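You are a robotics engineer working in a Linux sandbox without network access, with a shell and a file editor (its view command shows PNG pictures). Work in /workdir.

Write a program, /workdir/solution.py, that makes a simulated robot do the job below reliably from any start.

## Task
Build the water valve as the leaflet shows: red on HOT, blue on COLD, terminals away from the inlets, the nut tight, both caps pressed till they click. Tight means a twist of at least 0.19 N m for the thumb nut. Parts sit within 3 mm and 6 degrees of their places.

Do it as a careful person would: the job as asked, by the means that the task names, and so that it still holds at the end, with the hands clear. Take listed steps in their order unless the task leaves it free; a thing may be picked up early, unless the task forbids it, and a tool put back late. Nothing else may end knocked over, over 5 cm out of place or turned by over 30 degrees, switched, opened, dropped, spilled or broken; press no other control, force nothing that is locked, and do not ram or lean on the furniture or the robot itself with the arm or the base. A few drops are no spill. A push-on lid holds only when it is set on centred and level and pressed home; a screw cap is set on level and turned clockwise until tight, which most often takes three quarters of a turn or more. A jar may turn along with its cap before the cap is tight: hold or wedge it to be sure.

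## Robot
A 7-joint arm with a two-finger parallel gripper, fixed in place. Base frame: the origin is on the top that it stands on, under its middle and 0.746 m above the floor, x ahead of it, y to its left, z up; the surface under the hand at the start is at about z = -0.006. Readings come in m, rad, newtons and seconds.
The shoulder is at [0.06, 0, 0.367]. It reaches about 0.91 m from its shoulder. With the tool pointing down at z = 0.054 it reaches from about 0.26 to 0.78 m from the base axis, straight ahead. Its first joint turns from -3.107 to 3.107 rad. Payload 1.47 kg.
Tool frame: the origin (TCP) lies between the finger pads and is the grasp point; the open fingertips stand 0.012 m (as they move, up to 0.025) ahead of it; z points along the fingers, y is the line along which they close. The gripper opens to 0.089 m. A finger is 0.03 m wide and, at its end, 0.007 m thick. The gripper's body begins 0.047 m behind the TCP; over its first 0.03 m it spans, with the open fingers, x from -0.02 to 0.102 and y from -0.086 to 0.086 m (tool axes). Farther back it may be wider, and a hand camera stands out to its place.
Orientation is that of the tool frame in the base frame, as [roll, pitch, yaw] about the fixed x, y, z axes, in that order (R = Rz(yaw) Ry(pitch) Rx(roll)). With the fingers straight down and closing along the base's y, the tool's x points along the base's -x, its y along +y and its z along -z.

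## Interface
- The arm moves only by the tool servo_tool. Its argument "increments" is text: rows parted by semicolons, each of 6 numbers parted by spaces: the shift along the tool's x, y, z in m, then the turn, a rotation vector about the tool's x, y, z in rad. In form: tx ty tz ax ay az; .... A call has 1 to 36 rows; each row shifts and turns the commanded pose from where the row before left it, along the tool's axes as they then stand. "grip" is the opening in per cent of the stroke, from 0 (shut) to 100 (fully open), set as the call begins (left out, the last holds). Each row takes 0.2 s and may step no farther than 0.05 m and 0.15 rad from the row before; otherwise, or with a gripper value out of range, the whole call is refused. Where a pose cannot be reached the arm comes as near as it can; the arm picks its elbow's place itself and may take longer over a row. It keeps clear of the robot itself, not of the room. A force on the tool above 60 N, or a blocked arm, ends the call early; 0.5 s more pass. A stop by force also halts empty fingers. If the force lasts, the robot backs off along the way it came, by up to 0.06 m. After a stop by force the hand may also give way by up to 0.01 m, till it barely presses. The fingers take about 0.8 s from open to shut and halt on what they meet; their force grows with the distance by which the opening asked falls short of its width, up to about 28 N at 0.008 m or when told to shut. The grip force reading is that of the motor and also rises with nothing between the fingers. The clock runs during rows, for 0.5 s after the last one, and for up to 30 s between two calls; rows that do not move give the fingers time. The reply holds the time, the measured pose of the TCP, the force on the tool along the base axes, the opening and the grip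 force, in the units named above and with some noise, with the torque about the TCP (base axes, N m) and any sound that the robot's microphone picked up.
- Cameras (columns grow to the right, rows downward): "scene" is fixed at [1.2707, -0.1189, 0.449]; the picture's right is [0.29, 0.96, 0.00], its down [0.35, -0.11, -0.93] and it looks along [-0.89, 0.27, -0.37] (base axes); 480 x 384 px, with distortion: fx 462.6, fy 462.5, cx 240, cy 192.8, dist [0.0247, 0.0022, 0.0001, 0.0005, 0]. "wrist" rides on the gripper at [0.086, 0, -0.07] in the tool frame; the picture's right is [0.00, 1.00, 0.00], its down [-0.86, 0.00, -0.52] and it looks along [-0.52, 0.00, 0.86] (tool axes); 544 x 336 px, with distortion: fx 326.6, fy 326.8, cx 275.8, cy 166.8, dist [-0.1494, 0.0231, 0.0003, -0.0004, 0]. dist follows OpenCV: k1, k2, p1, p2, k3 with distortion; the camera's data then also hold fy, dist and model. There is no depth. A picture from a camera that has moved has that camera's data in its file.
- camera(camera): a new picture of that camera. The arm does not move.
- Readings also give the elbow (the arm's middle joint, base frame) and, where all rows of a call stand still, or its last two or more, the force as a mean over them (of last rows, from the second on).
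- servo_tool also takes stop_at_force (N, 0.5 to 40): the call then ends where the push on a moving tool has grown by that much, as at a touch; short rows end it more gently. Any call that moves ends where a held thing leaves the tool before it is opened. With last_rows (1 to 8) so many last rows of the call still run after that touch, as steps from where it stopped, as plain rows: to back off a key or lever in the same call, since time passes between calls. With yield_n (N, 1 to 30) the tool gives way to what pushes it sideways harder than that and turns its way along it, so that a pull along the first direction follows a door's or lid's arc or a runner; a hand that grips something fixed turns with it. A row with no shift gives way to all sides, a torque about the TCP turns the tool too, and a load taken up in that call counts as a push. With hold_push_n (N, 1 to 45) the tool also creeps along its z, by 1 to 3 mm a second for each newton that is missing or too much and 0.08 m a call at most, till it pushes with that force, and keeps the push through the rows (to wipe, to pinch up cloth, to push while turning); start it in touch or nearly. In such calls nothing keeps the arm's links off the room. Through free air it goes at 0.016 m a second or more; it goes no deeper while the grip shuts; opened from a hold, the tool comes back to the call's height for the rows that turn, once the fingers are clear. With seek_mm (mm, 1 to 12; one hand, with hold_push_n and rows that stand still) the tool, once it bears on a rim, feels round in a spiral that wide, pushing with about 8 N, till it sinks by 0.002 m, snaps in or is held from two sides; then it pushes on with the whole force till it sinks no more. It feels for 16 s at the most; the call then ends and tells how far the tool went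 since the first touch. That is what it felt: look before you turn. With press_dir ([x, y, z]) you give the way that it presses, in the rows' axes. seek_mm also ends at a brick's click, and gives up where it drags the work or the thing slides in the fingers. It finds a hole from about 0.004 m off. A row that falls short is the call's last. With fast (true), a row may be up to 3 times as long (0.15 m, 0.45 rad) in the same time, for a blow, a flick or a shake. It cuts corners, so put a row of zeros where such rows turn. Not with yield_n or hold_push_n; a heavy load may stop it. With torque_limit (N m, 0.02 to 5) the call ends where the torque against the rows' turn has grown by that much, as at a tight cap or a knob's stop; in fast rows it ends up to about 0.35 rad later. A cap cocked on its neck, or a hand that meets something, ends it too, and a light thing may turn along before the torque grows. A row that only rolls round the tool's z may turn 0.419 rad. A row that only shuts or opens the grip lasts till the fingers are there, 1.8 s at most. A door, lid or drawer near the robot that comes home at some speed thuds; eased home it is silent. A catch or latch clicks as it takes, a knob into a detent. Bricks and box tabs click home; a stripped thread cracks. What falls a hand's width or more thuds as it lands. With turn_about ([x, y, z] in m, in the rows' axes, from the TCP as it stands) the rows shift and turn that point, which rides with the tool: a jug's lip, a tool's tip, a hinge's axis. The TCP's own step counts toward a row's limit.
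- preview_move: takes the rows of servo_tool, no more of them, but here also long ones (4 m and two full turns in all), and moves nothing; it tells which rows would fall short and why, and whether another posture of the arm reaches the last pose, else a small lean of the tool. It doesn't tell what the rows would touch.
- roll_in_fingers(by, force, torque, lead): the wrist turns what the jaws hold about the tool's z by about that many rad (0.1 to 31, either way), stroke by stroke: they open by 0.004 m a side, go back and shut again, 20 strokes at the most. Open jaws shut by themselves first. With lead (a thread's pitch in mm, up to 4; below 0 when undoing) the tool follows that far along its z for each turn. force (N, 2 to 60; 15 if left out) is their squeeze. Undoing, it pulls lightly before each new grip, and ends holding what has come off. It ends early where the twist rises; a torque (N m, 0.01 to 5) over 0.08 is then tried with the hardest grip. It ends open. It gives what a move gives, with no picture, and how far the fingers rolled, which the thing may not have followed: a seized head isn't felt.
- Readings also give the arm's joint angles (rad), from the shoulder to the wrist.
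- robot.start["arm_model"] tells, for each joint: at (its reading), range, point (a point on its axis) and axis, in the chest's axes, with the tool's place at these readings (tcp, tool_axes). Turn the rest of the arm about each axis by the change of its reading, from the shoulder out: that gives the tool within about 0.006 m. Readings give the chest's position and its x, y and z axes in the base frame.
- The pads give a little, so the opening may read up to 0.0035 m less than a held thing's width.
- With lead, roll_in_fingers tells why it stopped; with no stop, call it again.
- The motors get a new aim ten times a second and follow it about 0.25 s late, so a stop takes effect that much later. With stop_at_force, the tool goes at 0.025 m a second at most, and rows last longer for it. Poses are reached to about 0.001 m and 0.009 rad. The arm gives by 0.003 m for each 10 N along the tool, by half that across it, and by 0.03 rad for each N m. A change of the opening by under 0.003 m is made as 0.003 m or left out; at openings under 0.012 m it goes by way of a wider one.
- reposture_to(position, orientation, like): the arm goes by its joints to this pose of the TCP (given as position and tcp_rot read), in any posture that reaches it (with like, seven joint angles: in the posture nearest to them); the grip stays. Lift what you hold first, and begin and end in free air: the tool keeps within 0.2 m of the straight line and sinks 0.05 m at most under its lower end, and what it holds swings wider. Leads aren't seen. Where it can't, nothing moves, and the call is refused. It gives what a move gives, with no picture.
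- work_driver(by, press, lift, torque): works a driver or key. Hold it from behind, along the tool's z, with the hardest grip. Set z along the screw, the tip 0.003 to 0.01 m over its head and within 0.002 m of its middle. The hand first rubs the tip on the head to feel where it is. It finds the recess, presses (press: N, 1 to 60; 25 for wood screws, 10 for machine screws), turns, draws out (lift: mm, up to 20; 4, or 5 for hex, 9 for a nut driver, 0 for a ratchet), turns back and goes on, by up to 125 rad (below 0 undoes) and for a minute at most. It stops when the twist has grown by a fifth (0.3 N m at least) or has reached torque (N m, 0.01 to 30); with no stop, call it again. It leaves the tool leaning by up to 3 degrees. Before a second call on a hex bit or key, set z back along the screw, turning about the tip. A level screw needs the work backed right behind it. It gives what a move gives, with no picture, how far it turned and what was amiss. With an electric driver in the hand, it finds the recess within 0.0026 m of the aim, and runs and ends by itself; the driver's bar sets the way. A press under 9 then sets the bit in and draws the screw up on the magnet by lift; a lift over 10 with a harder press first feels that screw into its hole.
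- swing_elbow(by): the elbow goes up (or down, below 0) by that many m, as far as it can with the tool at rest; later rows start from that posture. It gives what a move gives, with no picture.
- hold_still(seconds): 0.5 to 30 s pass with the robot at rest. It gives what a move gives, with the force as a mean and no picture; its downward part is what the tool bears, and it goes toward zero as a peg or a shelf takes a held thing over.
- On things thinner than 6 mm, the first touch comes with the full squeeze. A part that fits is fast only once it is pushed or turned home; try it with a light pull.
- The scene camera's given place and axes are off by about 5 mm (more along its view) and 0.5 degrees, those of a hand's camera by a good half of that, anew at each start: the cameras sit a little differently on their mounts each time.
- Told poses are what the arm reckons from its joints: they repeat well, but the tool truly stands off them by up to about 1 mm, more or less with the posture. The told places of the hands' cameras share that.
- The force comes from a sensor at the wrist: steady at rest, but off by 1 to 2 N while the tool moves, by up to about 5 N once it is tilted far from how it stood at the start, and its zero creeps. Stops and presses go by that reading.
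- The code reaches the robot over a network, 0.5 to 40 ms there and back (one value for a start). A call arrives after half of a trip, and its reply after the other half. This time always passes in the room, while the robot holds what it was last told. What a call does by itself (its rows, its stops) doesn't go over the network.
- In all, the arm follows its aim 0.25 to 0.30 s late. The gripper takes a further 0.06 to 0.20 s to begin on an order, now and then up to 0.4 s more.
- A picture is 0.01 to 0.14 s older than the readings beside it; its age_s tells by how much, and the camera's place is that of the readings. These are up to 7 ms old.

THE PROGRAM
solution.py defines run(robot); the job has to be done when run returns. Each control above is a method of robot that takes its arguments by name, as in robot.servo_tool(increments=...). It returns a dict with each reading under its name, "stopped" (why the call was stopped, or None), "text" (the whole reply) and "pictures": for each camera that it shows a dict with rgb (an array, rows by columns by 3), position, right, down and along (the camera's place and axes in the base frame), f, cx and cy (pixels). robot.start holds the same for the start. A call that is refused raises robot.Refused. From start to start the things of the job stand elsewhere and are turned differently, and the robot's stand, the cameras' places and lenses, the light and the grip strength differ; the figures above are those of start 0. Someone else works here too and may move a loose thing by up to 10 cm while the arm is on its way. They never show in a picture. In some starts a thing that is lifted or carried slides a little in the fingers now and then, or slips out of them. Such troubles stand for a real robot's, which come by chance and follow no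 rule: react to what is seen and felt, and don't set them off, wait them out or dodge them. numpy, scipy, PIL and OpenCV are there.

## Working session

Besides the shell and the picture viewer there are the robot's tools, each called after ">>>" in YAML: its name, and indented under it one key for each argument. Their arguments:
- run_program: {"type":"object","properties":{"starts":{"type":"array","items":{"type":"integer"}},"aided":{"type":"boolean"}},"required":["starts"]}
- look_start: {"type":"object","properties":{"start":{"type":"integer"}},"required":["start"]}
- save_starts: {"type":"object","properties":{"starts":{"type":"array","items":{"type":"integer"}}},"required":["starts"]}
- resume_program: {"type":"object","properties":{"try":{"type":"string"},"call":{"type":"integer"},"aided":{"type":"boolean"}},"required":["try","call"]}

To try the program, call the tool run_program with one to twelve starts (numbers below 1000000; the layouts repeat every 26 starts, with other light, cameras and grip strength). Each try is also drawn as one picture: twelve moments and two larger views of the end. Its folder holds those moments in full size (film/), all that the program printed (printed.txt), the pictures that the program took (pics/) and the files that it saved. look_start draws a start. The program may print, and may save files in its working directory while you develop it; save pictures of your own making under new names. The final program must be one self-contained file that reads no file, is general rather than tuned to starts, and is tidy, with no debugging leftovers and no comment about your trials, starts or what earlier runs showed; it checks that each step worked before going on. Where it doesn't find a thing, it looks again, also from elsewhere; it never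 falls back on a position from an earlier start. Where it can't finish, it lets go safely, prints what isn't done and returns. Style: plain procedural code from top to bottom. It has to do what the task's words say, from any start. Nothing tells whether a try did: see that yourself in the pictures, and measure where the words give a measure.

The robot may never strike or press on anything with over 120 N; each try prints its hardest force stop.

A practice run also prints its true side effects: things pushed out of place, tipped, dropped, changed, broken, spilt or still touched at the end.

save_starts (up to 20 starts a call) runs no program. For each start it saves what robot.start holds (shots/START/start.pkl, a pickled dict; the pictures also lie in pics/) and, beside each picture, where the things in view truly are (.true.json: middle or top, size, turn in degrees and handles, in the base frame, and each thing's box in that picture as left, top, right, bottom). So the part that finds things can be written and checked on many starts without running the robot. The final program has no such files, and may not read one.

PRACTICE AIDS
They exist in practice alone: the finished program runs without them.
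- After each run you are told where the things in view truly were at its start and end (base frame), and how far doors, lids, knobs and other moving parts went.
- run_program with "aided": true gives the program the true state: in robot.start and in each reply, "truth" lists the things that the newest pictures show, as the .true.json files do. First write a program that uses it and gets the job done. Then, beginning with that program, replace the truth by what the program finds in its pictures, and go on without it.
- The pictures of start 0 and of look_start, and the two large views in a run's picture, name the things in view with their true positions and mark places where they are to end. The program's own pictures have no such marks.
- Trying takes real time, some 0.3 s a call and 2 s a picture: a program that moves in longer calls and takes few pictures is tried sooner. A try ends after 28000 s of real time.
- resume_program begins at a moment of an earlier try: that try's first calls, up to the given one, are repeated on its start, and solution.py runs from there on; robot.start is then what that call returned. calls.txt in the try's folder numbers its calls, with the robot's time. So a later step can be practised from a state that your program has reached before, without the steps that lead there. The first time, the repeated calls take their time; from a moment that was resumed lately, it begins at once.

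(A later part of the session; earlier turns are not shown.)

```bash
cd /workdir; cat src/d_move.py src/e_find.py
```

```text
# ---------------------------------------------------------------- moving

def hand(place, heading, tilt=0.0):
    """A tool pose. The camera looks toward the heading; a tilt above 0 swings the fingers that way."""
    return frame(place, heading, PI - tilt)


def tilt_of(pose):
    return np.arctan2(-pose[2, 0], -pose[2, 2])


def inward(place):
    """The heading from a place to the shoulder."""
    return np.arctan2(place[1], place[0] - SHOULDER[0]) + PI


def polar(pose):
    """A tool pose as distance, direction to the shoulder, height, turn of the wrist and tilt."""
    place = pose[:3, 3]
    return np.array([np.hypot(*(place - SHOULDER)[:2]), inward(place), place[2],
                     wrap(yaw_of(pose) - inward(place)), tilt_of(pose)])


def from_polar(distance, direction, height, turn=0.0, tilt=0.0):
    place = (SHOULDER[0] - distance * np.cos(direction), -distance * np.sin(direction), height)
    return hand(place, direction + turn, tilt)


def posture(pose):
    """Joint angles, elbow up, for a tool pose, and whether the pose is within reach."""
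    wrist = apply(pose, (0, 0, -246.8)) - SHOULDER
    swing = np.arctan2(wrist[1], wrist[0])
    out = np.array([np.cos(swing), np.sin(swing), 0])
    slant = np.arctan2(pose[:3, 2] @ out, -pose[2, 2])
    ahead, above = wrist @ out - 76 * np.cos(slant), wrist[2] - 76 * np.sin(slant)
    span, upper, fore = np.hypot(ahead, above), 297.7, 351.2
    elbow = np.arccos(np.clip((upper ** 2 + fore ** 2 - span ** 2) / (2 * upper * fore), -1, 1))
    lift = np.arccos(np.clip((upper ** 2 + span ** 2 - fore ** 2) / (2 * upper * span), -1, 1))
    second, fourth = np.arctan2(ahead, above) - lift - 0.1773, PI + 0.3998 - elbow
    roll = -wrap(yaw_of(pose) - swing - PI)
    joints = [swing, second, 0.0, fourth, 0.0, PI - slant - second - fourth, roll]
    return joints, 158 < span < 640 and abs(roll) < 2.85 and second > -0.75


def hand_boxes(width, opening):
    """Half of the gripper as boxes in the tool frame, with the room that a finger needs to open."""
    tip, inner, outer = fingertip(width), width / 2, opening / 2
    return [(-15, 15, inner, outer + 7, tip - 15, tip), (-15, 15, inner, outer + 14, tip - 38, tip - 15),
            (-20, 20, 0, outer + 38, -47, tip - 38), (-22, 22, 0, 86, -200, -44), (20, 104, 0, 20, -200, -47),
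            (-50, 50, 0, 50, -300, -105), (-115, 0, 0, 70, -300, -205)]


@cache
def hand_points():
    """Points on the outside of the gripper's body, its camera and the wrist, in the tool frame."""
    return np.vstack([grid((-20, 20), (-86, -43, 0, 43, 86), (-77, -47)), grid((60, 102), (-18, 18), (-90, -47)),
                      grid((-15, 15), (-60, 60), (-20,))] + [circle(0, 0, z, 50, 8)[:, :3] for z in (-110, -170, -230, -290)])


def room(points):
    """How far points are from the leaflet and the robot's stand."""
    gaps = box_gap(STAND, points)
    if W.leaflet is not None:
        near = local(W.leaflet, points)
        sheet = 0.454 * near[..., 2] - 0.891 * near[..., 1]
        gaps = np.minimum(gaps, np.maximum(box_gap((-210, 210, 0, 400, -50, 265), near), sheet))
    return gaps


def note(reply):
    """Keeps the readings of a reply."""
    W.reply, W.width = reply, reply['width'] * 1000
    W.tool = frame(np.multiply(reply['position'], 1000))
    W.tool[:3, :3] = Rotation.from_euler('xyz', reply['tcp_rot']).as_matrix()
    W.aim, W.heard = W.tool, W.heard + str(reply.get('heard') or '')
    if W.held and (W.width < W.held.width - 5 or 'left the tool' in (reply['stopped'] or '')):
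        lost, W.held = W.held, None
        W.loose.append(SimpleNamespace(kind=lost.kind, pose=frame((*W.tool[:2, 3], W.table)), score=1.0, lead=0.0))
        raise Setback('it slipped out of the fingers')
    return reply


def servo(rows, **options):
    text = '; '.join(' '.join(f'{value:.6f}' for value in row) for row in rows)
    return note(W.robot.servo_tool(increments=text, **options))


def slide(goal, step=35.0, pause=0, opening=None, **options):
    """Moves the tool in a straight line; gives why it stopped early, or None."""
    start = W.aim
    way = goal[:3, 3] - start[:3, 3]
    turn = Rotation.from_matrix(between(start, goal)[:3, :3]).as_rotvec()
    count = int(min(max(np.linalg.norm(way) / step, np.linalg.norm(turn) / 0.12) + 1, 36 - pause))
    rows = [np.append(Rotation.from_rotvec(-turn * i / count).apply(way @ start[:3, :3] / 1000), turn) / count
            for i in range(count)]
    if opening is not None:
        options['grip'] = float(np.clip(opening / 0.89, 0, 100))
    stopped = servo(rows + [np.zeros(6)] * pause, **options)['stopped']
    if not stopped and np.linalg.norm(W.tool[:3, 3] - goal[:3, 3]) < 15:
        W.aim = goal
    elif stopped and "row's line" in stopped:
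        W.aim = shifted(start, way * ((W.tool[:3, 3] - start[:3, 3]) @ way) / max(way @ way, 1e-9))
    return stopped


def set_fingers(opening):
    slide(W.aim, pause=2, opening=opening)


def swing(goal):
    """Moves the arm by its joints."""
    try:
        stopped = note(W.robot.reposture_to(
            position=(goal[:3, 3] / 1000).tolist(), like=[float(angle) for angle in posture(goal)[0]],
            orientation=Rotation.from_matrix(goal[:3, :3]).as_euler('xyz').tolist()))['stopped']
    except W.robot.Refused:
        stopped = any(slide(from_polar(*where)) for where in np.linspace(polar(W.aim), polar(goal), 5)[1:])
    if stopped:
        raise Setback('the arm was stopped on its way')
    if np.linalg.norm(W.tool[:3, 3] - goal[:3, 3]) < 15:
        W.aim = goal


def drawn_back(pose, height):
    """The pose drawn back along the fingers until it is at least that high over the table."""
    return pose @ frame((0, 0, max(W.table + height - pose[2, 3], 0) / pose[2, 2]))


def overhead(pose):
    """A pose above the given one from which the hand and its load pass over the valve."""
    where = polar(drawn_back(pose, 85))
    where[2] = max(where[2], W.table + CRUISE)
    for _ in range(20):
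        if not posture(from_polar(*where[:3], 0, where[4]))[1]:
            where[0] += 5 * np.sign(450 - where[0])
    return from_polar(*where)


def travel(goal):
    """Takes the hand up and then, round the leaflet, to above the goal."""
    start, end = overhead(W.aim), overhead(goal)
    if start[2, 3] > W.aim[2, 3] + 12:
        if abs(tilt_of(W.aim)) > 0.05:
            slide(drawn_back(W.aim, 85))
        slide(start)
    points = np.vstack([hand_points(), grid((-25, 25), (-50, 50), (50,))])
    needed = min(25, room(apply(start, points)).min() - 3, room(apply(end, points)).min() - 3)
    first, last = polar(start), polar(end)
    half = (first + last) / 2
    routes = [[]] + [[half + (back, aside, 0, 0, 0)] for back in (0, -70, -140) for aside in (0, -0.2, 0.2, -0.4, 0.4)]
    routes += [[np.where(np.arange(5) == 2, W.table + height, ends) for ends in (first, last)] for height in (260, 350)]
    for route in routes:
        stops = [first, *route, last]
        path = [from_polar(*where) for a, b in zip(stops, stops[1:]) for where in np.linspace(a, b, 14)]
        if all(posture(from_polar(*stop))[1] for stop in route) and min(room(apply(pose, points)).min() for pose in path) >= needed:
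            break
    for stop in route:
        swing(from_polar(*stop))
    swing(end)


def picture():
    return prepare(W.robot.camera(camera='wrist')['pictures']['wrist'], W.tool, W.width)


def picture_from(pose):
    travel(pose)
    slide(pose, pause=1, opening=89)
    return picture()


def view_down(place, height, aside=0.0):
    """A tool pose, at least that high over the table, from which the camera looks down at a place."""
    distance = np.hypot(place[0] - SHOULDER[0], place[1])
    eye = np.clip(distance + 30, 330 + 0.3 * height, 790 - 0.45 * height)
    slant = np.arctan2(eye - distance, height + 100)
    pose = from_polar(eye, inward(place), 0, 0, slant - 0.5) @ frame((-86, aside, 70))
    pose[2, 3] = W.table + height
    if height < 330 and not (posture(pose)[1] and room(apply(pose, hand_points())).min() > 20):
        return view_down(place, height + 15, 0.8 * aside)
    return pose

# ---------------------------------------------------------------- finding things

def best_of(results):
    return max(results, key=lambda result: result[0], default=(0, None))


def find_valve():
    """Looks over the table from high up until the valve shows."""
    found = []
    for direction in (0, 0.45, -0.45, 0.9, -0.9):
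        pic = picture_from(from_polar(380, PI + direction, 390, 0, -0.5))
        for place in blobs(pic, THING, 65, W.table + 15, 3)[0]:
            poses = [frame(place - 15 * UP, yaw) @ frame((0, 27, 0)) for yaw in np.arange(60) * PI / 30]
            _, pose = best_of(match(pic, 'valve', pose, 24) for pose in poses)
            pose = refine([pic], 'valve', match(pic, 'valve', pose, 24)[1], (0, 1, 5))
            found.append((match(pic, 'valve', pose, 1)[0], pose))
        score, W.valve = best_of(found)
        print('valve', round(float(score), 2))  #D
        if score > 0.45:
            break
    if score < 0.35:
        raise Trouble('the valve was not found')
    return pic


def survey(height):
    """Pictures of the table all round the valve."""
    spots = [(-330, -190), (-330, 60), (-110, 60), (-110, -190), (110, -190), (110, 60), (330, 60), (330, -190)]
    return [picture_from(view_down(apply(W.valve, (x, y, 0)), height)) for x, y in spots]


def find_leaflet(pics):
    """Finds the front edge of the leaflet as the border of the table that no picture shows."""
    cells = grid(np.arange(-700, 700, 5), np.arange(-200, 700, 5), (0,))
    bare, seen = np.zeros(len(cells)), np.zeros(len(cells), bool)
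    for pic in pics:
        pixels = project(pic, apply(W.valve, cells))
        visible = shown(pic, pixels)
        bare, seen = np.maximum(bare, layer_at(pic, TABLE, pixels) * visible), seen | visible
    windows = sliding_window_view(np.float32((2 * bare - 1) * seen).reshape(280, 180), (121, 70))
    rim = grid(np.arange(-225, 226, 10), np.arange(-15, 140, 10), (0,))
    offset = box_gap((-210, 210, 0, 400, -99, 99), rim)
    rim, sign = rim[abs(offset) < 20], np.sign(offset[abs(offset) < 20])
    places = grid(np.arange(-300, 301, 5), np.arange(50, 400, 5), (0,))
    found = []
    for yaw in np.arange(-0.7, 0.71, 0.025):
        index = np.rint((places[0] + apply(frame(yaw=yaw), rim) - cells[0]) / 5).astype(int)
        scores = np.tensordot(np.float32(sign), windows[index[:, 0], index[:, 1]], 1) / len(sign)
        found.append((scores.max(), W.valve @ frame(places[scores.argmax()], yaw)))
    score, W.leaflet = best_of(found)
    print('leaflet', round(float(score), 2), between(W.valve, W.leaflet)[:2, 3].round(), round(yaw_of(between(W.valve, W.leaflet)), 2))  #D


def valve_heading():
    """The heading along the valve's row of cups that suits the wrist better."""
    return min((yaw_of(W.valve), yaw_of(W.valve) + PI), key=lambda heading: abs(wrap(heading - inward(W.valve[:3, 3]))))


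def fit_valve(pics):
    """Fits the valve's pose and the camera's mounting to pictures taken from several sides."""
    for _ in range(2):
        poses = [refine([pic], 'valve', match(pic, 'valve', W.valve, 30)[1], (0, 1, 2, 5), (7, 5, 3)) for pic in pics]
        effect = np.vstack([np.hstack([np.eye(3), -pic.told[:3, :2]]) for pic in pics])
        offsets = np.ravel([pose[:3, 3] - W.valve[:3, 3] for pose in poses])
        change = least_squares(lambda values: effect @ values - offsets, np.zeros(5), loss='soft_l1').x
        turn = np.median([yaw_of(between(W.valve, pose)) for pose in poses])
        W.valve = shifted(W.valve, change[:3], turn * UP)
        W.mount[:2] += change[3:]
    W.valve = refine(pics, 'valve', W.valve, (0, 1, 2, 5, 6, 7, 9, 10, 11), (4, 3, 2))
    if np.median([match(pic, 'valve', W.valve, 0)[0] for pic in pics]) < 0.4:
        raise Trouble('the valve could not be measured')


def measure_valve():
    """Finds the valve's pose and the camera's mounting together, from close pictures and one touch."""
    pics = []
    target = apply(W.valve, (0, -25, 35))
    for turn, height in ((-2.7, 180), (-2, 240), (-1.3, 175), (-0.6, 240), (0, 150), (0.6, 240), (1.3, 175), (2, 240), (2.7, 180)):
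        pose = hand((*target[:2], W.table + height), inward(target) + turn) @ frame((0.4 * height - 75, 0, 0))
        if posture(pose)[1] and room(apply(pose, hand_points())).min() > 25:
            pics.append(picture_from(pose))
    fit_valve(pics)
    W.table = W.valve[2, 3]

    rim = hand(apply(W.valve, (SIDES[0], -63.7, 60 + fingertip(0))), valve_heading())
    travel(rim)
    slide(shifted(rim, 20 * UP), opening=0, pause=4)
    if not slide(shifted(rim, -15 * UP), step=1, stop_at_force=3):
        raise Trouble('the valve was not felt where it was seen')
    rise = W.tool[2, 3] - rim[2, 3]
    W.mount[:3] += rise * pics[0].told[2, :3]
    W.valve = refine(pics, 'valve', shifted(W.valve, rise * UP), (0, 1, 5, 6, 7, 8, 9, 10, 11), (2, 1.5))
    W.table = W.valve[2, 3]
    print('measured', W.valve[:3, 3].round(1), round(yaw_of(W.valve), 3), 'mount', W.mount.round(1), 'rise', round(rise, 1), [round(float(match(pic, 'valve', W.valve, 0)[0]), 2) for pic in pics])  #D
    return pics


def is_round(kind):
    return 'boxes' not in SHAPES[kind]


def upright(pose):
    return pose[2, 2] > 0.9


def resting_poses(kind, fallen):
    """The ways in which a part can rest on the table, with its middle over the origin."""
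    poses = []
    for lean in PARTS[kind].leans if fallen else (0,):
        yaws = [0] if is_round(kind) and lean in (0, PI) else np.arange(24) * PI / (24 if kind == 'yoke plate' else 12)
        spins = (0,) if is_round(kind) or not lean else (-0.35, PI / 2, PI + 0.35)
        for pose in (frame(yaw=yaw, lean=lean, spin=spin) for yaw in yaws for spin in spins):
            poses.append(shifted(pose, (*-middle(kind, pose)[:2], W.table - hull(kind, pose)[:, 2].min())))
    if kind == 'yoke plate':
        poses = [frame((0, 0, W.table + (0 if fallen else 12)), yaw) for yaw in np.arange(24) * PI / 24]
    return poses


def settle(pics, kind, pose, free=(0, 1)):
    """A part's pose fitted to pictures, with its turn on the table where that shows."""
    return refine(pics, kind, pose, free if is_round(kind) and abs(pose[2, 2]) > 0.99 else (*free, 5))


def on_worktop(place):
    x, y, _ = local(W.valve, place)
    return (abs(x) < 600 and -450 < y < 320 and not (abs(x) < 80 and -86 < y < 32)
            and room(np.array([*place[:2], W.table])) > -25)


def in_view(pic, kind, pose):
    return shown(pic, project(pic, hull(kind, pose))).all()


def agreement(pics, kind, pose, reach):
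    """A part's mean score, leaving out the pictures that show it worst."""
    scores = sorted(match(pic, kind, pose, reach)[0] for pic in pics)
    return np.mean(scores[len(scores) // 3:])


def search(pics, kind, fallen=False):
    """Where the pictures show such a part on the table: scores and poses, the best first."""
    paint, radius, height = PARTS[kind].patch
    poses, found = resting_poses(kind, fallen), []
    for pic in pics:
        places, size = blobs(pic, paint, radius, W.table + (min(height, radius) if fallen else height), 8)
        for place in filter(on_worktop, places):
            if sum(score for score, pose in found if np.linalg.norm((middle(kind, pose) - place)[:2]) < 15) > 0.6:
                continue
            score, pose = best_of(match(pic, kind, shifted(pose, (*place[:2], 0)), int(min(size + 4, 30))) for pose in poses)
            views = [view for view in pics if in_view(view, kind, pose)]
            views = sorted(views, key=lambda view: np.linalg.norm(view.told[:3, 3] - pose[:3, 3]))[:5]
            if score > 0.3 and views and agreement(views, kind, pose, 5) > 0.3:
                pose = settle(views, kind, pose)
                found.append((agreement(views, kind, pose, 2), pose))
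    found.sort(key=lambda result: -result[0])
    return [(score, pose) for i, (score, pose) in enumerate(found) if all(apart(pose, other) > 12 for _, other in found[:i])]


def overlap(part, other):
    return gap(part.kind, local(part.pose, skin(other.kind, other.pose))).min() < -1 or apart(part.pose, other.pose) < 8


def take_stock(pics, sought=None):
    """Brings the list of loose parts up to date. A part's lead is how much better it fits the
    pictures than anything else in its place. The sought kind is also looked for on other faces."""
    kinds = sorted({kind for kind, _, _ in STEPS[len(W.fitted):]})
    found = [SimpleNamespace(kind=kind, pose=pose, score=score - 0.04 * fallen)
             for kind in kinds for fallen in range(1 + (kind == sought)) for score, pose in search(pics, kind, fallen)
             if score > 0.3]
    for part in found:
        rivals = [other for other in found if other is not part and apart(part.pose, other.pose) < 70]
        part.lead = part.score - max((other.score for other in rivals if overlap(part, other) or overlap(other, part)), default=0)
    W.loose = found + [part for part in W.loose if sum(in_view(pic, part.kind, part.pose) for pic in pics) < 2]
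    return found


def promise(part):
    """How likely it is that a part is what and where it seems, and can be taken."""
    misses = sum(apart(part.pose, tool) < 25 for tool in W.misses)
    return part.score + 2 * min(part.lead, 0) - 0.06 * misses


def locate(kind):
    """Finds a loose part of that kind and measures it from close by; gives it and the pictures."""
    heights = [230, 300, 180]
    for _ in range(16):
        hunch = max((part for part in W.loose if part.kind == kind), key=promise, default=None)
        if hunch is None or promise(hunch) < 0.25:
            if not heights:
                break
            take_stock(survey(heights.pop(0)), kind)
            continue
        W.loose = [part for part in W.loose if part is not hunch]
        pics = [picture_from(view_down(middle(kind, hunch.pose), 135, aside)) for aside in (-45, 45)]
        seen = [part for part in take_stock(pics, kind) if part.kind == kind and apart(part.pose, hunch.pose) < 45]
        print('locate', kind, hunch.pose[:2, 3].round(), round(float(promise(hunch)), 2), [(p.pose[:3, 3].round(1), round(p.pose[2, 2], 1), round(float(p.score), 2), round(float(p.lead), 2)) for p in seen])  #D
        part = max(seen, key=promise, default=None)
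        W.loose = [other for other in W.loose if not any(other is same for same in seen)]
        if part and part.lead > 0 and part.score > 0.45:
            W.loose.append(part)
            if promise(part) >= min(0.6, max(promise(other) for other in W.loose if other.kind == kind)):
                part.pose = settle(pics, kind, part.pose, (0, 1, 2))
                return part, pics
    raise Trouble('it was not found')
```

```bash
cd /workdir; cat src/f_pick.py src/g_fit.py src/z_run.py; cat dev/drop.py dev/build.py
```

```text
# ---------------------------------------------------------------- taking parts

def known_things(skip=None):
    """Kinds and poses of the valve and of the parts that are surely there."""
    return [('valve', W.valve)] + W.fitted + [(part.kind, part.pose) for part in W.loose
                                              if part is not skip and part.lead > 0 and part.score > 0.45]


def surroundings(skip=None):
    return np.vstack([skin(kind, pose) for kind, pose in known_things(skip)])


def clutter(pics, place):
    """Points near a place where the pictures show something that isn't known."""
    points = grid(np.arange(-120, 121, 4), np.arange(-120, 121, 4), (4, 12, 20, 30)) + (*place[:2], W.table)
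    free, taken = room(points) < 15, np.zeros(len(points), bool)
    for pic in pics:
        pixels = project(pic, points)
        bare = layer_at(pic, TABLE, pixels) > 0.3
        free |= bare & shown(pic, pixels)
        taken |= ~bare & shown(without(pic, known_things()), pixels)
    return points[taken & ~free]


def hand_gaps(tool, width, opening, points):
    """How far each point is from the gripper."""
    near = local(tool, points)
    near[:, 1] = abs(near[:, 1])
    return np.min([box_gap(box, near) for box in hand_boxes(width, opening)], axis=0)


def crowding(tool, width, opening, points):
    """The cost of a tool pose: it grows as things come near, and is infinite where it can't be taken."""
    corners = np.vstack([grid(box[:2], (-box[3], box[3]), box[5:]) for box in hand_boxes(width, opening)[:5]])
    corners = apply(tool, np.vstack([corners, hand_points()]))
    height = corners[:, 2] - W.table
    if not posture(tool)[1] or height[:4].min() < 0 or height[4:].min() < 3:
        return np.inf
    least = min(hand_gaps(tool, width, opening, points).min(initial=99), room(corners).min() / 2)
    return 0.4 * max(6 - least, 0) + 4 * max(1 - least, 0) + (0.2 + 2 * abs(tilt_of(tool))) * abs(polar(tool)[3])


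def cheapest(choices):
    return min(choices, key=lambda choice: choice[0])


def placement(kind, seat, grip):
    """The cost and the tool pose of the best way to seat a part that is held with that grip."""
    if kind == 'yoke plate':
        return cheapest((abs(polar(tool)[3]) / 5, tool) for tool in (seat @ frame(yaw=yaw) @ grip for yaw in (0, PI)))
    yaws = np.array([0.35, -0.35, PI / 2, -PI / 2, PI - 0.35, PI + 0.35]) - yaw_of(grip) if is_round(kind) else [0]
    width, points = PARTS[kind].width, np.vstack([skin(*thing) for thing in [('valve', W.valve)] + W.fitted])
    points = points[points[:, 2] > seat[2, 3] + PARTS[kind].tip + 4]
    return cheapest((crowding(tool, width, width + 5, points), tool) for tool in (seat @ frame(yaw=yaw) @ grip for yaw in yaws))


def upright_grasps(part):
    """Ways to take a standing part: a first cost, the pose of the fingertips, and the tilt at which
    the part must be set down to be taken anew, or None where it can be fitted as it is held."""
    spec, foot = PARTS[part.kind], part.pose[:3, 3]
    if part.kind == 'yoke plate':
        on_rest = foot[2] > W.table + 6
        for turn, tilt, offset in grid((0, PI), TILTS, (-38.5, 38.5) if on_rest else (0, -38.5, 38.5, -50, 50)):
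            place = apply(part.pose, (offset, 0, 0))
            place[2] = max(foot[2] + spec.tip, W.table + 0.1 + 15 * abs(np.sin(tilt)))
            yield 3 * abs(tilt) + 0.08 * abs(offset), hand(place, yaw_of(part.pose) + turn, tilt), None
        return
    for turn, tilt, offset in grid(np.arange(36) * PI / 18, TILTS, (0, -5, 5, -9, 9)):
        dip = 15 * abs(np.sin(tilt)) + offset * np.sin(tilt)
        tips = hand(foot + max(spec.tip, spec.shoulder + 2 + dip) * UP, yaw_of(part.pose) + turn, tilt) @ frame((offset, 0, 0))
        if tilt == 0 and not (offset and part.kind == 'thumb nut'):
            yield 0.1 * abs(offset), tips, None
        yield 7 + 3 * abs(tilt) + 0.1 * abs(offset), tips, tilt


def fallen_grasps(part):
    """The same for a part that lies on another face. A change of tilt stands it up, or lays it down
    when it is upside down; where there is no room for that, it is first moved to a free place."""
    axis, floor = part.pose[:3, 2], max(hull(part.kind, part.pose)[:, 2].min(), W.table)
    capsized = axis[2] < -0.9
    heights = height_of(part.kind) * np.array([0.5, 0.3, 0.7, 0.12, 0.88])
    ups = [hand((0, 0, 0), 0, tilt)[2, :3] for tilt in TILTS]
    for turn, tilt, height, offset in grid(np.arange(24), TILTS, heights, (0, -7, 7, -11, 11, -13, 13)):
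        in_line = turn % (2 if capsized else 12) == 0
        if not in_line and (height != heights[0] or abs(tilt) > 0.7):
            continue
        tips = hand(apply(part.pose, height * UP), np.arctan2(axis[1], axis[0]) + turn * PI / 12, tilt) @ frame((offset, 0, 0))
        depth = min((tips[2, 3] - 15 * abs(np.sin(tilt)) - floor - 0.8) / np.cos(tilt), 10)
        if depth < 1:
            continue
        tips = tips @ frame((0, 0, depth))
        cost = 0.05 * abs(offset) + 0.05 * abs(height - heights[0])
        yield cost + 14 + 3 * abs(tilt), tips, tilt
        for new_tilt, up in zip(TILTS, ups) if in_line else ():
            lean = np.arccos(np.clip(up @ (axis @ tips[:3, :3]), -1, 1))
            if lean < (1.9 if capsized else PARTS[part.kind].steady):
                yield cost + 6 * abs(lean - PI / 2 * capsized) + abs(tilt) + abs(new_tilt), tips, new_tilt


def bite(tips, own):
    """How wide a part is between the pads, where its middle lies across them, and how deep they hold it."""
    near = local(tips, own)
    inside = np.minimum(15 - abs(near[:, 0]), -near[:, 2])
    covered = inside >= min(-1.5, inside.max())
    across, inside = near[covered, 1], inside[covered]
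    low, high = across.min(), across.max()
    return high - low, (low + high) / 2, min(inside[across < low + 0.4].max(), inside[across > high - 0.4].max())


def choose_grasp(part, seat, pics):
    """The best way to take a part."""
    kind, own = part.kind, skin(part.kind, part.pose)
    points, unknown = surroundings(part), clutter(pics, part.pose[:3, 3])
    points = points[np.linalg.norm(points - part.pose[:3, 3], axis=1) < 70 + 6 * (points[:, 2] - W.table)]
    best = SimpleNamespace(cost=60, tool=None)
    for cost, tips, new_tilt in sorted((upright_grasps if upright(part.pose) else fallen_grasps)(part), key=lambda way: way[0]):
        if cost >= best.cost:
            break
        width, centre, depth = bite(tips, own)
        tool = tips @ frame((0, centre, -fingertip(width)))
        grip = between(part.pose, tool)
        cost += 0.3 * max(7 - depth, 0) + 9 * (depth < 1.8) + 20 * (upright(part.pose) and abs(width - PARTS[kind].width) > 1)
        cost += 3 * sum(apart(tool, miss) < 25 and np.linalg.norm((tool - miss)[:3, :3]) < 0.5 for miss in W.misses)
        if cost >= best.cost or not posture(tool)[1]:
            continue
        if new_tilt is not None:
            cost += crowding(shifted(lowered(kind, grip, from_polar(STAGE, PI, 0, 0, new_tilt)), -0.5 * UP), width, width, points[:0])
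        if cost < best.cost:
            extra, opening = cheapest((crowding(tool, width, width + play, points) + price, width + play)
                                      for play, price in ((13, 0), (7, 0.8)))
            cost += extra + min(0.15 * (hand_gaps(tool, width, opening, unknown) < 3).sum(), 15)
        if cost < best.cost and new_tilt is None:
            cost += placement(kind, seat, grip)[0]
        if cost < best.cost:
            best = SimpleNamespace(cost=cost, tool=tool, width=width, opening=opening, new_tilt=new_tilt)
    if best.tool is None:
        raise Trouble('the fingers can not get at it')
    print('grasp', round(best.cost, 1), 'polar', polar(best.tool), 'grip', between(best.tool, part.pose)[:3, 3], 'yaw', round(yaw_of(between(part.pose, best.tool)), 2), np.array([best.width, best.opening]), best.new_tilt, len(unknown))  #D
    return best


def still_there(part):
    """Takes a picture and checks that the part stands where it was measured."""
    pic = picture()
    score = likeness(pic, part.kind, part.pose)
    print('  there', round(float(score), 2))  #D
    if score < 0.2:
        raise Setback('it is no longer where it was seen')
    return pic


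def take(part, grasp, pics):
    """Grips a part, measures where it sits in the fingers, and lifts it."""
    kind, tool = part.kind, grasp.tool
    top = hull(kind, part.pose)[:, 2].max() - W.table
    ready = drawn_back(tool, top + 42 + 15 * abs(np.sin(tilt_of(tool))))
    W.misses.append(tool)
    travel(ready)
    slide(drawn_back(ready, 100), opening=grasp.opening, pause=2)
    stopped = slide(ready, step=5, stop_at_force=5)
    pics = pics + [still_there(part)]
    stopped = stopped or slide(tool @ frame((0, 0, -4)), step=4, stop_at_force=4) or slide(tool, step=1, stop_at_force=2.5)
    if stopped and W.tool[2, 3] > tool[2, 3] + 3:
        raise Setback('the fingers met something on the way down')
    if stopped:
        slide(shifted(W.aim, 0.6 * UP))
    pose = settle(pics + [still_there(part)], kind, part.pose, (0, 1, 2))
    set_fingers(0)
    width = W.width
    if not (grasp.width - 4 if upright(part.pose) else 4) < width < grasp.width + (2 if upright(part.pose) else 6):
        set_fingers(max(grasp.opening, width + 8))
        raise Setback(f'the fingers shut to {width:.0f} mm')
    centre = bite(W.tool @ frame((0, 0, fingertip(width))), skin(kind, pose))[1]
    gripped = shifted(pose, -centre * W.tool[:3, 1])
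    if not is_round(kind) and upright(pose):
        gripped = settle([picture()], kind, gripped)
    print('  held', between(W.tool, part.pose)[:3, 3], between(W.tool, pose)[:3, 3], between(W.tool, gripped)[:3, 3], np.round([yaw_of(between(part.pose, p)) for p in (pose, gripped)], 3), round(W.width, 1))  #D
    W.misses.pop()
    W.loose = [other for other in W.loose if other is not part and not overlap(part, other)]
    W.held = SimpleNamespace(kind=kind, width=width, grip=between(gripped, W.tool))
    lift = max(height for height in (8, 20, 40, 60) if height == 8 or posture(shifted(W.aim, height * UP))[1])
    slide(shifted(W.aim, lift * UP), step=10)


def lowered(kind, grip, tool):
    """The tool pose at which the held part just touches the table."""
    return shifted(tool, (W.table - hull(kind, tool @ np.linalg.inv(grip))[:, 2].min()) * UP)


def free_spot(pics):
    """A bare place on the table, in easy reach and as far from everything as can be."""
    cells = grid(np.arange(100, 900, 5), np.arange(-500, 600, 5), (W.table,))
    bare = np.zeros(len(cells), bool)
    for pic in pics:
        pixels = project(pic, cells)
        bare = np.where(shown(pic, pixels), layer_at(pic, TABLE, pixels) > 0.3, bare)
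    bare = cv2.morphologyEx(np.uint8(bare).reshape(160, 220), cv2.MORPH_CLOSE, np.ones((2, 2)))
    space = 5 * cv2.distanceTransform(bare, cv2.DIST_L2, 3).ravel()
    for part in W.loose:
        space = np.minimum(space, np.linalg.norm((cells - part.pose[:3, 3])[:, :2], axis=1) - 15)
    near = local(W.valve, cells)
    space = np.min([space, room(cells) - 40, gap('valve', near) - 40, 60 - near[:, 1]], axis=0)
    return cells[np.argmax(np.minimum(space, 120) - 0.3 * abs(np.linalg.norm((cells - SHOULDER)[:, :2], axis=1) - STAGE))]


def let_go(play=7):
    width, W.held = W.width, None
    set_fingers(width + play)


def set_down(tilt):
    """Sets the held part on a free place, turned so that it is easy to take again."""
    held = W.held
    spot = free_spot(W.overview)
    points, ways = surroundings(), []
    for turn in np.arange(-6, 7) * PI / 12:
        tool = lowered(held.kind, held.grip, hand(spot, inward(spot) + turn, tilt))
        pose = tool @ np.linalg.inv(held.grip)
        askew = 0 if upright(pose) else abs(np.sin(np.arctan2(pose[1, 2], pose[0, 2]) - inward(spot)))
        ways.append((crowding(tool, held.width, held.width + 14, points) + askew, tool))
    tool = cheapest(ways)[1]
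    print('set down', spot.round(), polar(tool))  #D
    travel(shifted(tool, 70 * UP))
    slide(shifted(tool, 60 * UP))
    slide(shifted(tool, 10 * UP), step=5, stop_at_force=4) or slide(shifted(tool, -4 * UP), step=1, stop_at_force=2.5)
    pose = W.tool @ np.linalg.inv(held.grip)
    slide(shifted(W.aim, 0.3 * UP))
    W.loose.append(SimpleNamespace(kind=held.kind, pose=pose, score=1.0, lead=0.0))
    let_go(16)
    slide(W.aim @ frame((0, 0, -45)), step=12)


def fetch(kind, seat):
    """Ends with a part of that kind held so that it can be fitted."""
    for _ in range(7):
        part, pics = locate(kind)
        grasp = choose_grasp(part, seat, pics)
        take(part, grasp, pics)
        if grasp.new_tilt is None:
            return
        set_down(grasp.new_tilt)
    raise Trouble('it could not be stood up')


# ---------------------------------------------------------------- fitting parts

def press(force, rows=3, **options):
    """Pushes straight down with that force."""
    servo([np.zeros(6)] * rows, hold_push_n=force, press_dir=(-W.aim[2, :3]).tolist(), **options)


def line_up(seat):
    """Carries the held part to just above its place; gives the tool pose at which it is home."""
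    held, spec = W.held, PARTS[W.held.kind]
    home = placement(held.kind, seat, held.grip)[1]
    above = shifted(home, (spec.entry - spec.seat + 14) * UP)
    travel(above)
    slide(above, step=20, pause=1)
    pic = picture()
    carried = W.tool @ np.linalg.inv(held.grip)
    valve = refine([without(pic, W.fitted + [(held.kind, carried)])], 'valve', W.valve, (0, 1, 2))
    error = valve[:3, 3] - W.valve[:3, 3] + W.aim[:3, 3] - W.tool[:3, 3]
    print('  line up', polar(home), 'valve', valve[:3, 3] - W.valve[:3, 3], 'servo', W.aim[:3, 3] - W.tool[:3, 3], 'sag', np.array([likeness(pic, held.kind, shifted(carried, -sag * UP), 1) for sag in range(-1, 7)]))  #D
    return shifted(home, np.clip(error, -2.5, 2.5))


def lower_in(home):
    """Lowers the held part until it bears, feeling for the hole where it bears too soon."""
    kind, spec = W.held.kind, PARTS[W.held.kind]
    depth = spec.entry - spec.seat
    enough = {'yoke plate': 12, 'thumb nut': 9, 'red cap': 9, 'blue cap': 9}.get(kind, 1.5)
    spots = np.vstack([np.zeros((1, 6)), circle(0, 0, 0, 0.6, 6), circle(0, 0, 0, 1.2, 12)])[:, :3]
    for spot in spots if kind == 'yoke plate' else spots[:1]:
        slide(shifted(home, spot + (depth + 7) * UP), step=5, stop_at_force=3)
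        slide(shifted(home, spot - 3 * UP), step=2, stop_at_force=3)
        print('  in', W.tool[:3, 3] - home[:3, 3], W.reply['contact_force'], W.reply.get('heard'))  #D
        if W.tool[2, 3] - home[2, 3] < enough:
            return
        if kind == 'yoke plate':
            slide(shifted(W.aim, 3 * UP))
    if kind != 'yoke plate':
        press(8, seek_mm=2.5)
        print('  seek', W.tool[:3, 3] - home[:3, 3], W.reply['contact_force'], W.reply['stopped'], W.reply.get('heard'))  #D
    if W.tool[2, 3] - home[2, 3] > enough + 5:
        raise Setback('it did not go in')


def tighten():
    """Turns the thumb nut down until the twist is there."""
    for _ in range(7):
        W.held = None
        reply = note(W.robot.roll_in_fingers(by=31, force=25, torque=0.26, lead=1.0))
        print('  roll', local(W.valve, W.tool[:3, 3]), reply['fingers rolled'], reply['stopped'], reply.get('heard'), reply['joint angles'])  #D
        if 'torque' in (reply['stopped'] or ''):
            return
    raise Trouble('it did not get tight')


def touch_top(kind, seat):
    """Sets the fingertips on a fitted part; gives the tool pose at which they touch it when it is home."""
    opening = 0 if is_round(kind) else 18
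    top = hand(apply(seat, (height_of(kind) + fingertip(opening)) * UP), yaw_of(W.aim))
    slide(shifted(W.aim, (top[2, 3] + 24 - W.aim[2, 3]) * UP), step=10)
    slide(shifted(top, 20 * UP), step=10, opening=opening, pause=3)
    slide(shifted(top, -6 * UP), step=1.5, stop_at_force=2.5)
    return top


def click_home():
    """Presses on a cap, harder and harder, until it clicks."""
    for force in (20, 32, 45, 45):
        if 'snap' not in W.heard:
            press(force, rows=10)
            print('  press', W.reply['contact_force'], W.reply['stopped'], W.heard)  #D
    if 'snap' not in W.heard:
        raise Trouble('it did not click')


def fit(kind, seat):
    """Puts the held part in its place, lets go and feels that it sits there."""
    home = line_up(seat)
    W.heard = ''
    lower_in(home)
    if kind == 'thumb nut':
        tighten()
    else:
        let_go(5)
    top = touch_top(kind, seat)
    print('  top', W.tool[:3, 3] - top[:3, 3])  #D
    if W.tool[2, 3] > top[2, 3] + 2.5:
        press(8, seek_mm=2)
        print('  rub', W.tool[:3, 3] - top[:3, 3], W.reply['stopped'])  #D
    rise = W.tool[2, 3] - top[2, 3]
    if rise < -4:
        raise Setback('it is not in its place')
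    if rise > 2.5:
        raise Trouble('it sits too high')
    if kind.endswith('cap'):
        click_home()
    slide(shifted(top, 20 * UP), step=5)
    W.fitted.append((kind, seat))


def recover():
    """Gets the hand clear and empty after a setback."""
    slide(drawn_back(W.aim @ frame((0, 0, -20)), 100), step=12)
    if W.held:
        set_down(tilt_of(W.aim))


def do_step(kind, seat):
    for attempt in range(10):
        try:
            if attempt:
                recover()
            fetch(kind, seat)
            return fit(kind, seat)
        except Setback as why:
            print(f'{kind}: {why}; trying again')
            print('SETBACK', why)  #D
    raise Trouble('it went wrong too often')


def look_round():
    """Finds the valve, the leaflet and the loose parts."""
    first = find_valve()
    W.overview = survey(335) + [first]
    find_leaflet(W.overview)
    pics = W.overview + measure_valve()
    find_leaflet(pics)
    travel(W.aim)
    take_stock(pics)


def run(robot):
    vars(W).update(robot=robot, mount=np.zeros(6), table=-6.0, green=0.2, red=-0.2, leaflet=None,
                   heard='', held=None, misses=[], loose=[], fitted=[])
    note(robot.start)
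    try:
        slide(shifted(W.aim, max(390 - W.aim[2, 3], 0) * UP), opening=89)
        look_round()
        for kind, x, y in STEPS:
            do_step(kind, W.valve @ frame((x, y, PARTS[kind].seat)))
        print('The valve is built.')
    except (Trouble, Setback) as why:
        print(f'Stopped: {why}. Not fitted:', ', '.join(kind for kind, _, _ in STEPS[len(W.fitted):]))
    recover()
    slide(overhead(W.aim))
_rng = np.random.default_rng()
_do = do_step
_bad = []
def do_step(kind, seat):
    try:
        try:
            fetch(kind, seat)
            where = polar(overhead(W.aim)); where[0] = np.clip(where[0], 330, 600); where[3] = _rng.uniform(-.5, .5); where[4] = _rng.uniform(-1, 0.5)
            where[2] = W.table + _rng.uniform(110, 170)
            pose = from_polar(*where)
            while gap('valve', local(W.valve, np.array([*pose[:2, 3], W.table + 5]))) < 50 or room(apply(pose, hand_points())).min() < 40:
                where[1] -= 0.05; pose = from_polar(*where)
            travel(pose); slide(pose)
            W.held = None; set_fingers(89)
            W.loose.append(SimpleNamespace(kind=kind, pose=frame((*W.tool[:2, 3], W.table)), score=1.0, lead=0.0))
            dprint('DROP', kind)
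        except Setback as why:
            dprint('SETBACK0', why); recover()
        if _bad:
            for i in range(6):
                try: fetch(kind, seat); set_down(0); break
                except Setback as why: dprint('SETBACK', why); recover()
            else: raise Trouble('often')
            W.fitted.append((kind, seat))
        else: _do(kind, seat)
        dprint('DONE', kind)
    except (Trouble, Setback) as why:
        dprint('FAILED', kind, why); print('FAILED', kind, why); _bad.append(kind); W.fitted.append((kind, seat))
        try: recover()
        except Setback: pass
import sys,glob,re
src=''.join(open(f).read() for f in sorted(glob.glob('/workdir/src/[a-z]_*.py')))
if 'final' in sys.argv:
    src=''.join(l for l in src.splitlines(True) if not l.rstrip().endswith('#D'))
else:
    src=''.join((l.replace('print(','dprint(',1) if l.rstrip().endswith('#D') else l) for l in src.splitlines(True))
    for f in sys.argv[1:]: src+='\n'+open(f).read()
    src+=open('/workdir/dev/tail.py').read()
compile(src,'s','exec');open('/workdir/solution.py','w').write(src);print(len(src.splitlines()),'lines')
```

```bash
cd /workdir; cat dev/tail.py dev/load.py dev/calls.py dev/ed.py dev/mont.py; ls runs/016_start1; ls runs/016_start1/pics | head -5; ls runs/016_start1/pics | wc -l; du -sh runs; df -h . | tail -1
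```

```text
import pickle as _pk, time as _time, traceback as _tb, sys as _sys
_LOG = []
_run = run
class _Spy:
    def __init__(self, robot):
        self._r = robot; self.start = robot.start; self.Refused = robot.Refused; self.n = 0
    def __getattr__(self, name):
        f = getattr(self._r, name)
        def call(**k):
            self.n += 1
            st = []; fr = _sys._getframe(1)
            while fr and fr.f_code.co_name != 'run': st.append('%s:%d' % (fr.f_code.co_name, fr.f_lineno)); fr = fr.f_back
            try: r = f(**k)
            except Exception as e:
                _LOG.append((self.n, name, k, {'refused': str(e)}, st, None)); raise
            q = {a: b for a, b in r.items() if a != 'pictures'}
            if name == 'camera': q['shot'] = {a: b for a, b in r['pictures'][k['camera']].items() if a != 'rgb'}
            _LOG.append((self.n, name, k, q, st, _state() if name == 'camera' else None))
            return r
        return call
def _state():
    import copy
    return copy.deepcopy({a: b for a, b in vars(W).items() if a not in ('robot', 'pics', 'reply', 'overview')})
_out = open('dev.txt', 'w')
def dprint(*a):
    print('#%d' % W.robot.n, *a, file=_out, flush=True)
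def run(robot):
    np.set_printoptions(suppress=True, linewidth=200, precision=2)
    t = _time.time(); c = _time.process_time()
    try: _run(_Spy(robot))
    except Exception as e: print('CRASH', repr(e), [(f.name, f.lineno) for f in _tb.extract_tb(e.__traceback__)])
    _pk.dump((_LOG, _state()), open('log.pkl', 'wb'))
    print('real %d cpu %d' % (_time.time() - t, _time.process_time() - c))
import sys,glob,pickle,time,numpy as np,cv2
def load(files='abc'):
    g={}
    src=''.join(open(f).read() for f in sorted(glob.glob('/workdir/src/[%s]_*.py'%files)))
    open('/tmp/prog.py','w').write(src);sys.path.insert(0,'/tmp')
    import importlib,prog;importlib.reload(prog)
    prog.W.mount=np.zeros(6);prog.W.green=0.2;prog.W.red=-0.2
    return prog
def topic(P,r,m):
    T=np.eye(4);T[:3,:3]=P.Rotation.from_euler('xyz',m['tcp_rot']).as_matrix();T[:3,3]=np.array(m['position'])*1000
    p=P.prepare(r['pictures']['wrist'],T,m['width']*1000);p.rgb=r['pictures']['wrist']['rgb'];p.truth=r.get('truth');p.T=T;return p
def draw(P,pic,items,scale=1.5):
    im=cv2.resize(pic.rgb[...,::-1].copy(),None,fx=scale,fy=scale,interpolation=cv2.INTER_CUBIC)
    for kind,pose,label in items:
        _,px,_,w=P.edges_in(pic,kind,pose,2)
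        for q in px[w>0]:
            if abs(q).max()<3000: cv2.circle(im,tuple(np.round((q+.5)*scale-.5).astype(int).tolist()),0 if scale<2.5 else 1,(255,0,255),-1)
        if label and abs(px).max()<3000: cv2.putText(im,label,tuple((px.min(0)*scale).astype(int).tolist()),0,0.4,(0,255,255),1)
    return im
def loadrun(P,name,upto=10**9,only=None):
    d=glob.glob('/workdir/runs/'+name)[0];L,st=pickle.load(open(d+'/log.pkl','rb'))
    files=sorted(glob.glob(d+'/pics/*_wrist.png'),key=lambda f:int(f.split('/')[-1].split('_')[0]))
    files=files[len(files)-sum(1 for l in L if l[1]=='camera'):];pics=[];m=None;i=0;truth=[]
    vars(P.W).update(st)
    for n,name,k,q,stk,s in L:
        if n>upto: break
        for t in q.get('truth') or []:
            if not any(t['name']==o['name'] and np.linalg.norm(np.subtract(t['centre'],o['centre']))<0.005 for o in truth): truth.append(t)
        if name=='camera':
            if only is None or only(n,stk):
                shot=dict(q['shot'],rgb=cv2.imread(files[i])[...,::-1]);p=topic(P,{'pictures':{'wrist':shot},'truth':q.get('truth')},m);p.n=n;p.stk=stk;p.state=s;pics.append(p)
            i+=1
        elif 'position' in q: m=q
    P.W.pics=pics
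    return pics,truth
NAMES={'valve diaphragm':'diaphragm','valve plunger':'plunger','red dust cap':'red cap','blue dust cap':'blue cap'}
def tpos(t):
    c=np.array(t['centre'][:2])*1000;a=np.radians(t['yaw'])
    return c+7.5*np.array([np.sin(a),-np.cos(a)]) if 'sol' in t['name'] else c
np.set_printoptions(suppress=True,linewidth=220,precision=2)
import pickle,sys,numpy as np,glob
np.set_printoptions(suppress=True,linewidth=220,precision=2)
d=glob.glob('/workdir/runs/'+sys.argv[1])[0];L,st=pickle.load(open(d+'/log.pkl','rb'))
a,b=(int(sys.argv[2]),int(sys.argv[3])) if len(sys.argv)>3 else (len(L)-int(sys.argv[2]),len(L))
for n,name,k,q,stk,_ in L:
    if not a<=n<=b: continue
    o={x:(round(y,1) if isinstance(y,float) else y) for x,y in k.items() if x not in('increments','position','like','orientation','camera')}
    w='<'.join(s.split(':')[0] for s in stk if not s.startswith(('servo','slide','swing','picture:')))[:48]
    if 'refused' in q: print(n,name,w,'REFUSED',q['refused'],np.array(k.get('position',0))*1000,np.array(k.get('like',0)))
    elif name=='camera': print(n,'cam',w)
    else: print(n,name[:5],w,o or '',(np.array(q['position'])*1000).round(1),'w%.1f'%(q['width']*1000),'F',np.array(q['contact_force']).round(0),q.get('heard') or '',(q['stopped'] or '')[:45],np.array(q['joint angles']) if 'q' in sys.argv else '')
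def edit(name,*pairs):
    import glob
    f=glob.glob('/workdir/src/'+name+'_*.py')[0] if len(name)==1 else name
    s=open(f).read()
    for p in pairs:
        if len(p)==2:
            a,b=p;assert s.count(a)==1,(f,s.count(a),a);s=s.replace(a,b)
        else:
            a,z,b=p;i=s.index(a);j=s.index(z,i+1) if z else len(s);s=s[:i]+b+s[j:]
    open(f,'w').write(s)
import sys,cv2,numpy as np,glob
def mont(files,out,cols=3,scale=1.0,crop=None):
    ims=[]
    for f in files:
        im=cv2.imread(f) if isinstance(f,str) else f
        if crop: im=im[crop[1]:crop[3],crop[0]:crop[2]]
        im=cv2.resize(im,None,fx=scale,fy=scale,interpolation=cv2.INTER_CUBIC)
        if isinstance(f,str): cv2.putText(im,f.split('/')[-1][:-4],(4,16),0,0.5,(0,255,255),1)
        ims.append(im)
    h=max(i.shape[0] for i in ims);w=max(i.shape[1] for i in ims)
    ims=[cv2.copyMakeBorder(i,0,h-i.shape[0],0,w-i.shape[1],0) for i in ims]
    while len(ims)%cols: ims.append(np.zeros_like(ims[0]))
    cv2.imwrite(out,np.vstack([np.hstack(ims[i:i+cols]) for i in range(0,len(ims),cols)]))
if __name__=='__main__':
    mont(sys.argv[3:],'/tmp/m.png',int(sys.argv[1]),float(sys.argv[2]))
calls.txt
dev.txt
film
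film.png
log.pkl
pics
printed.txt
solution.py
000_scene.json
000_scene.png
000_wrist.json
000_wrist.png
005_wrist.json
514
1.9G	runs
/dev/vda        252G  3.3G   78G   5% /
```

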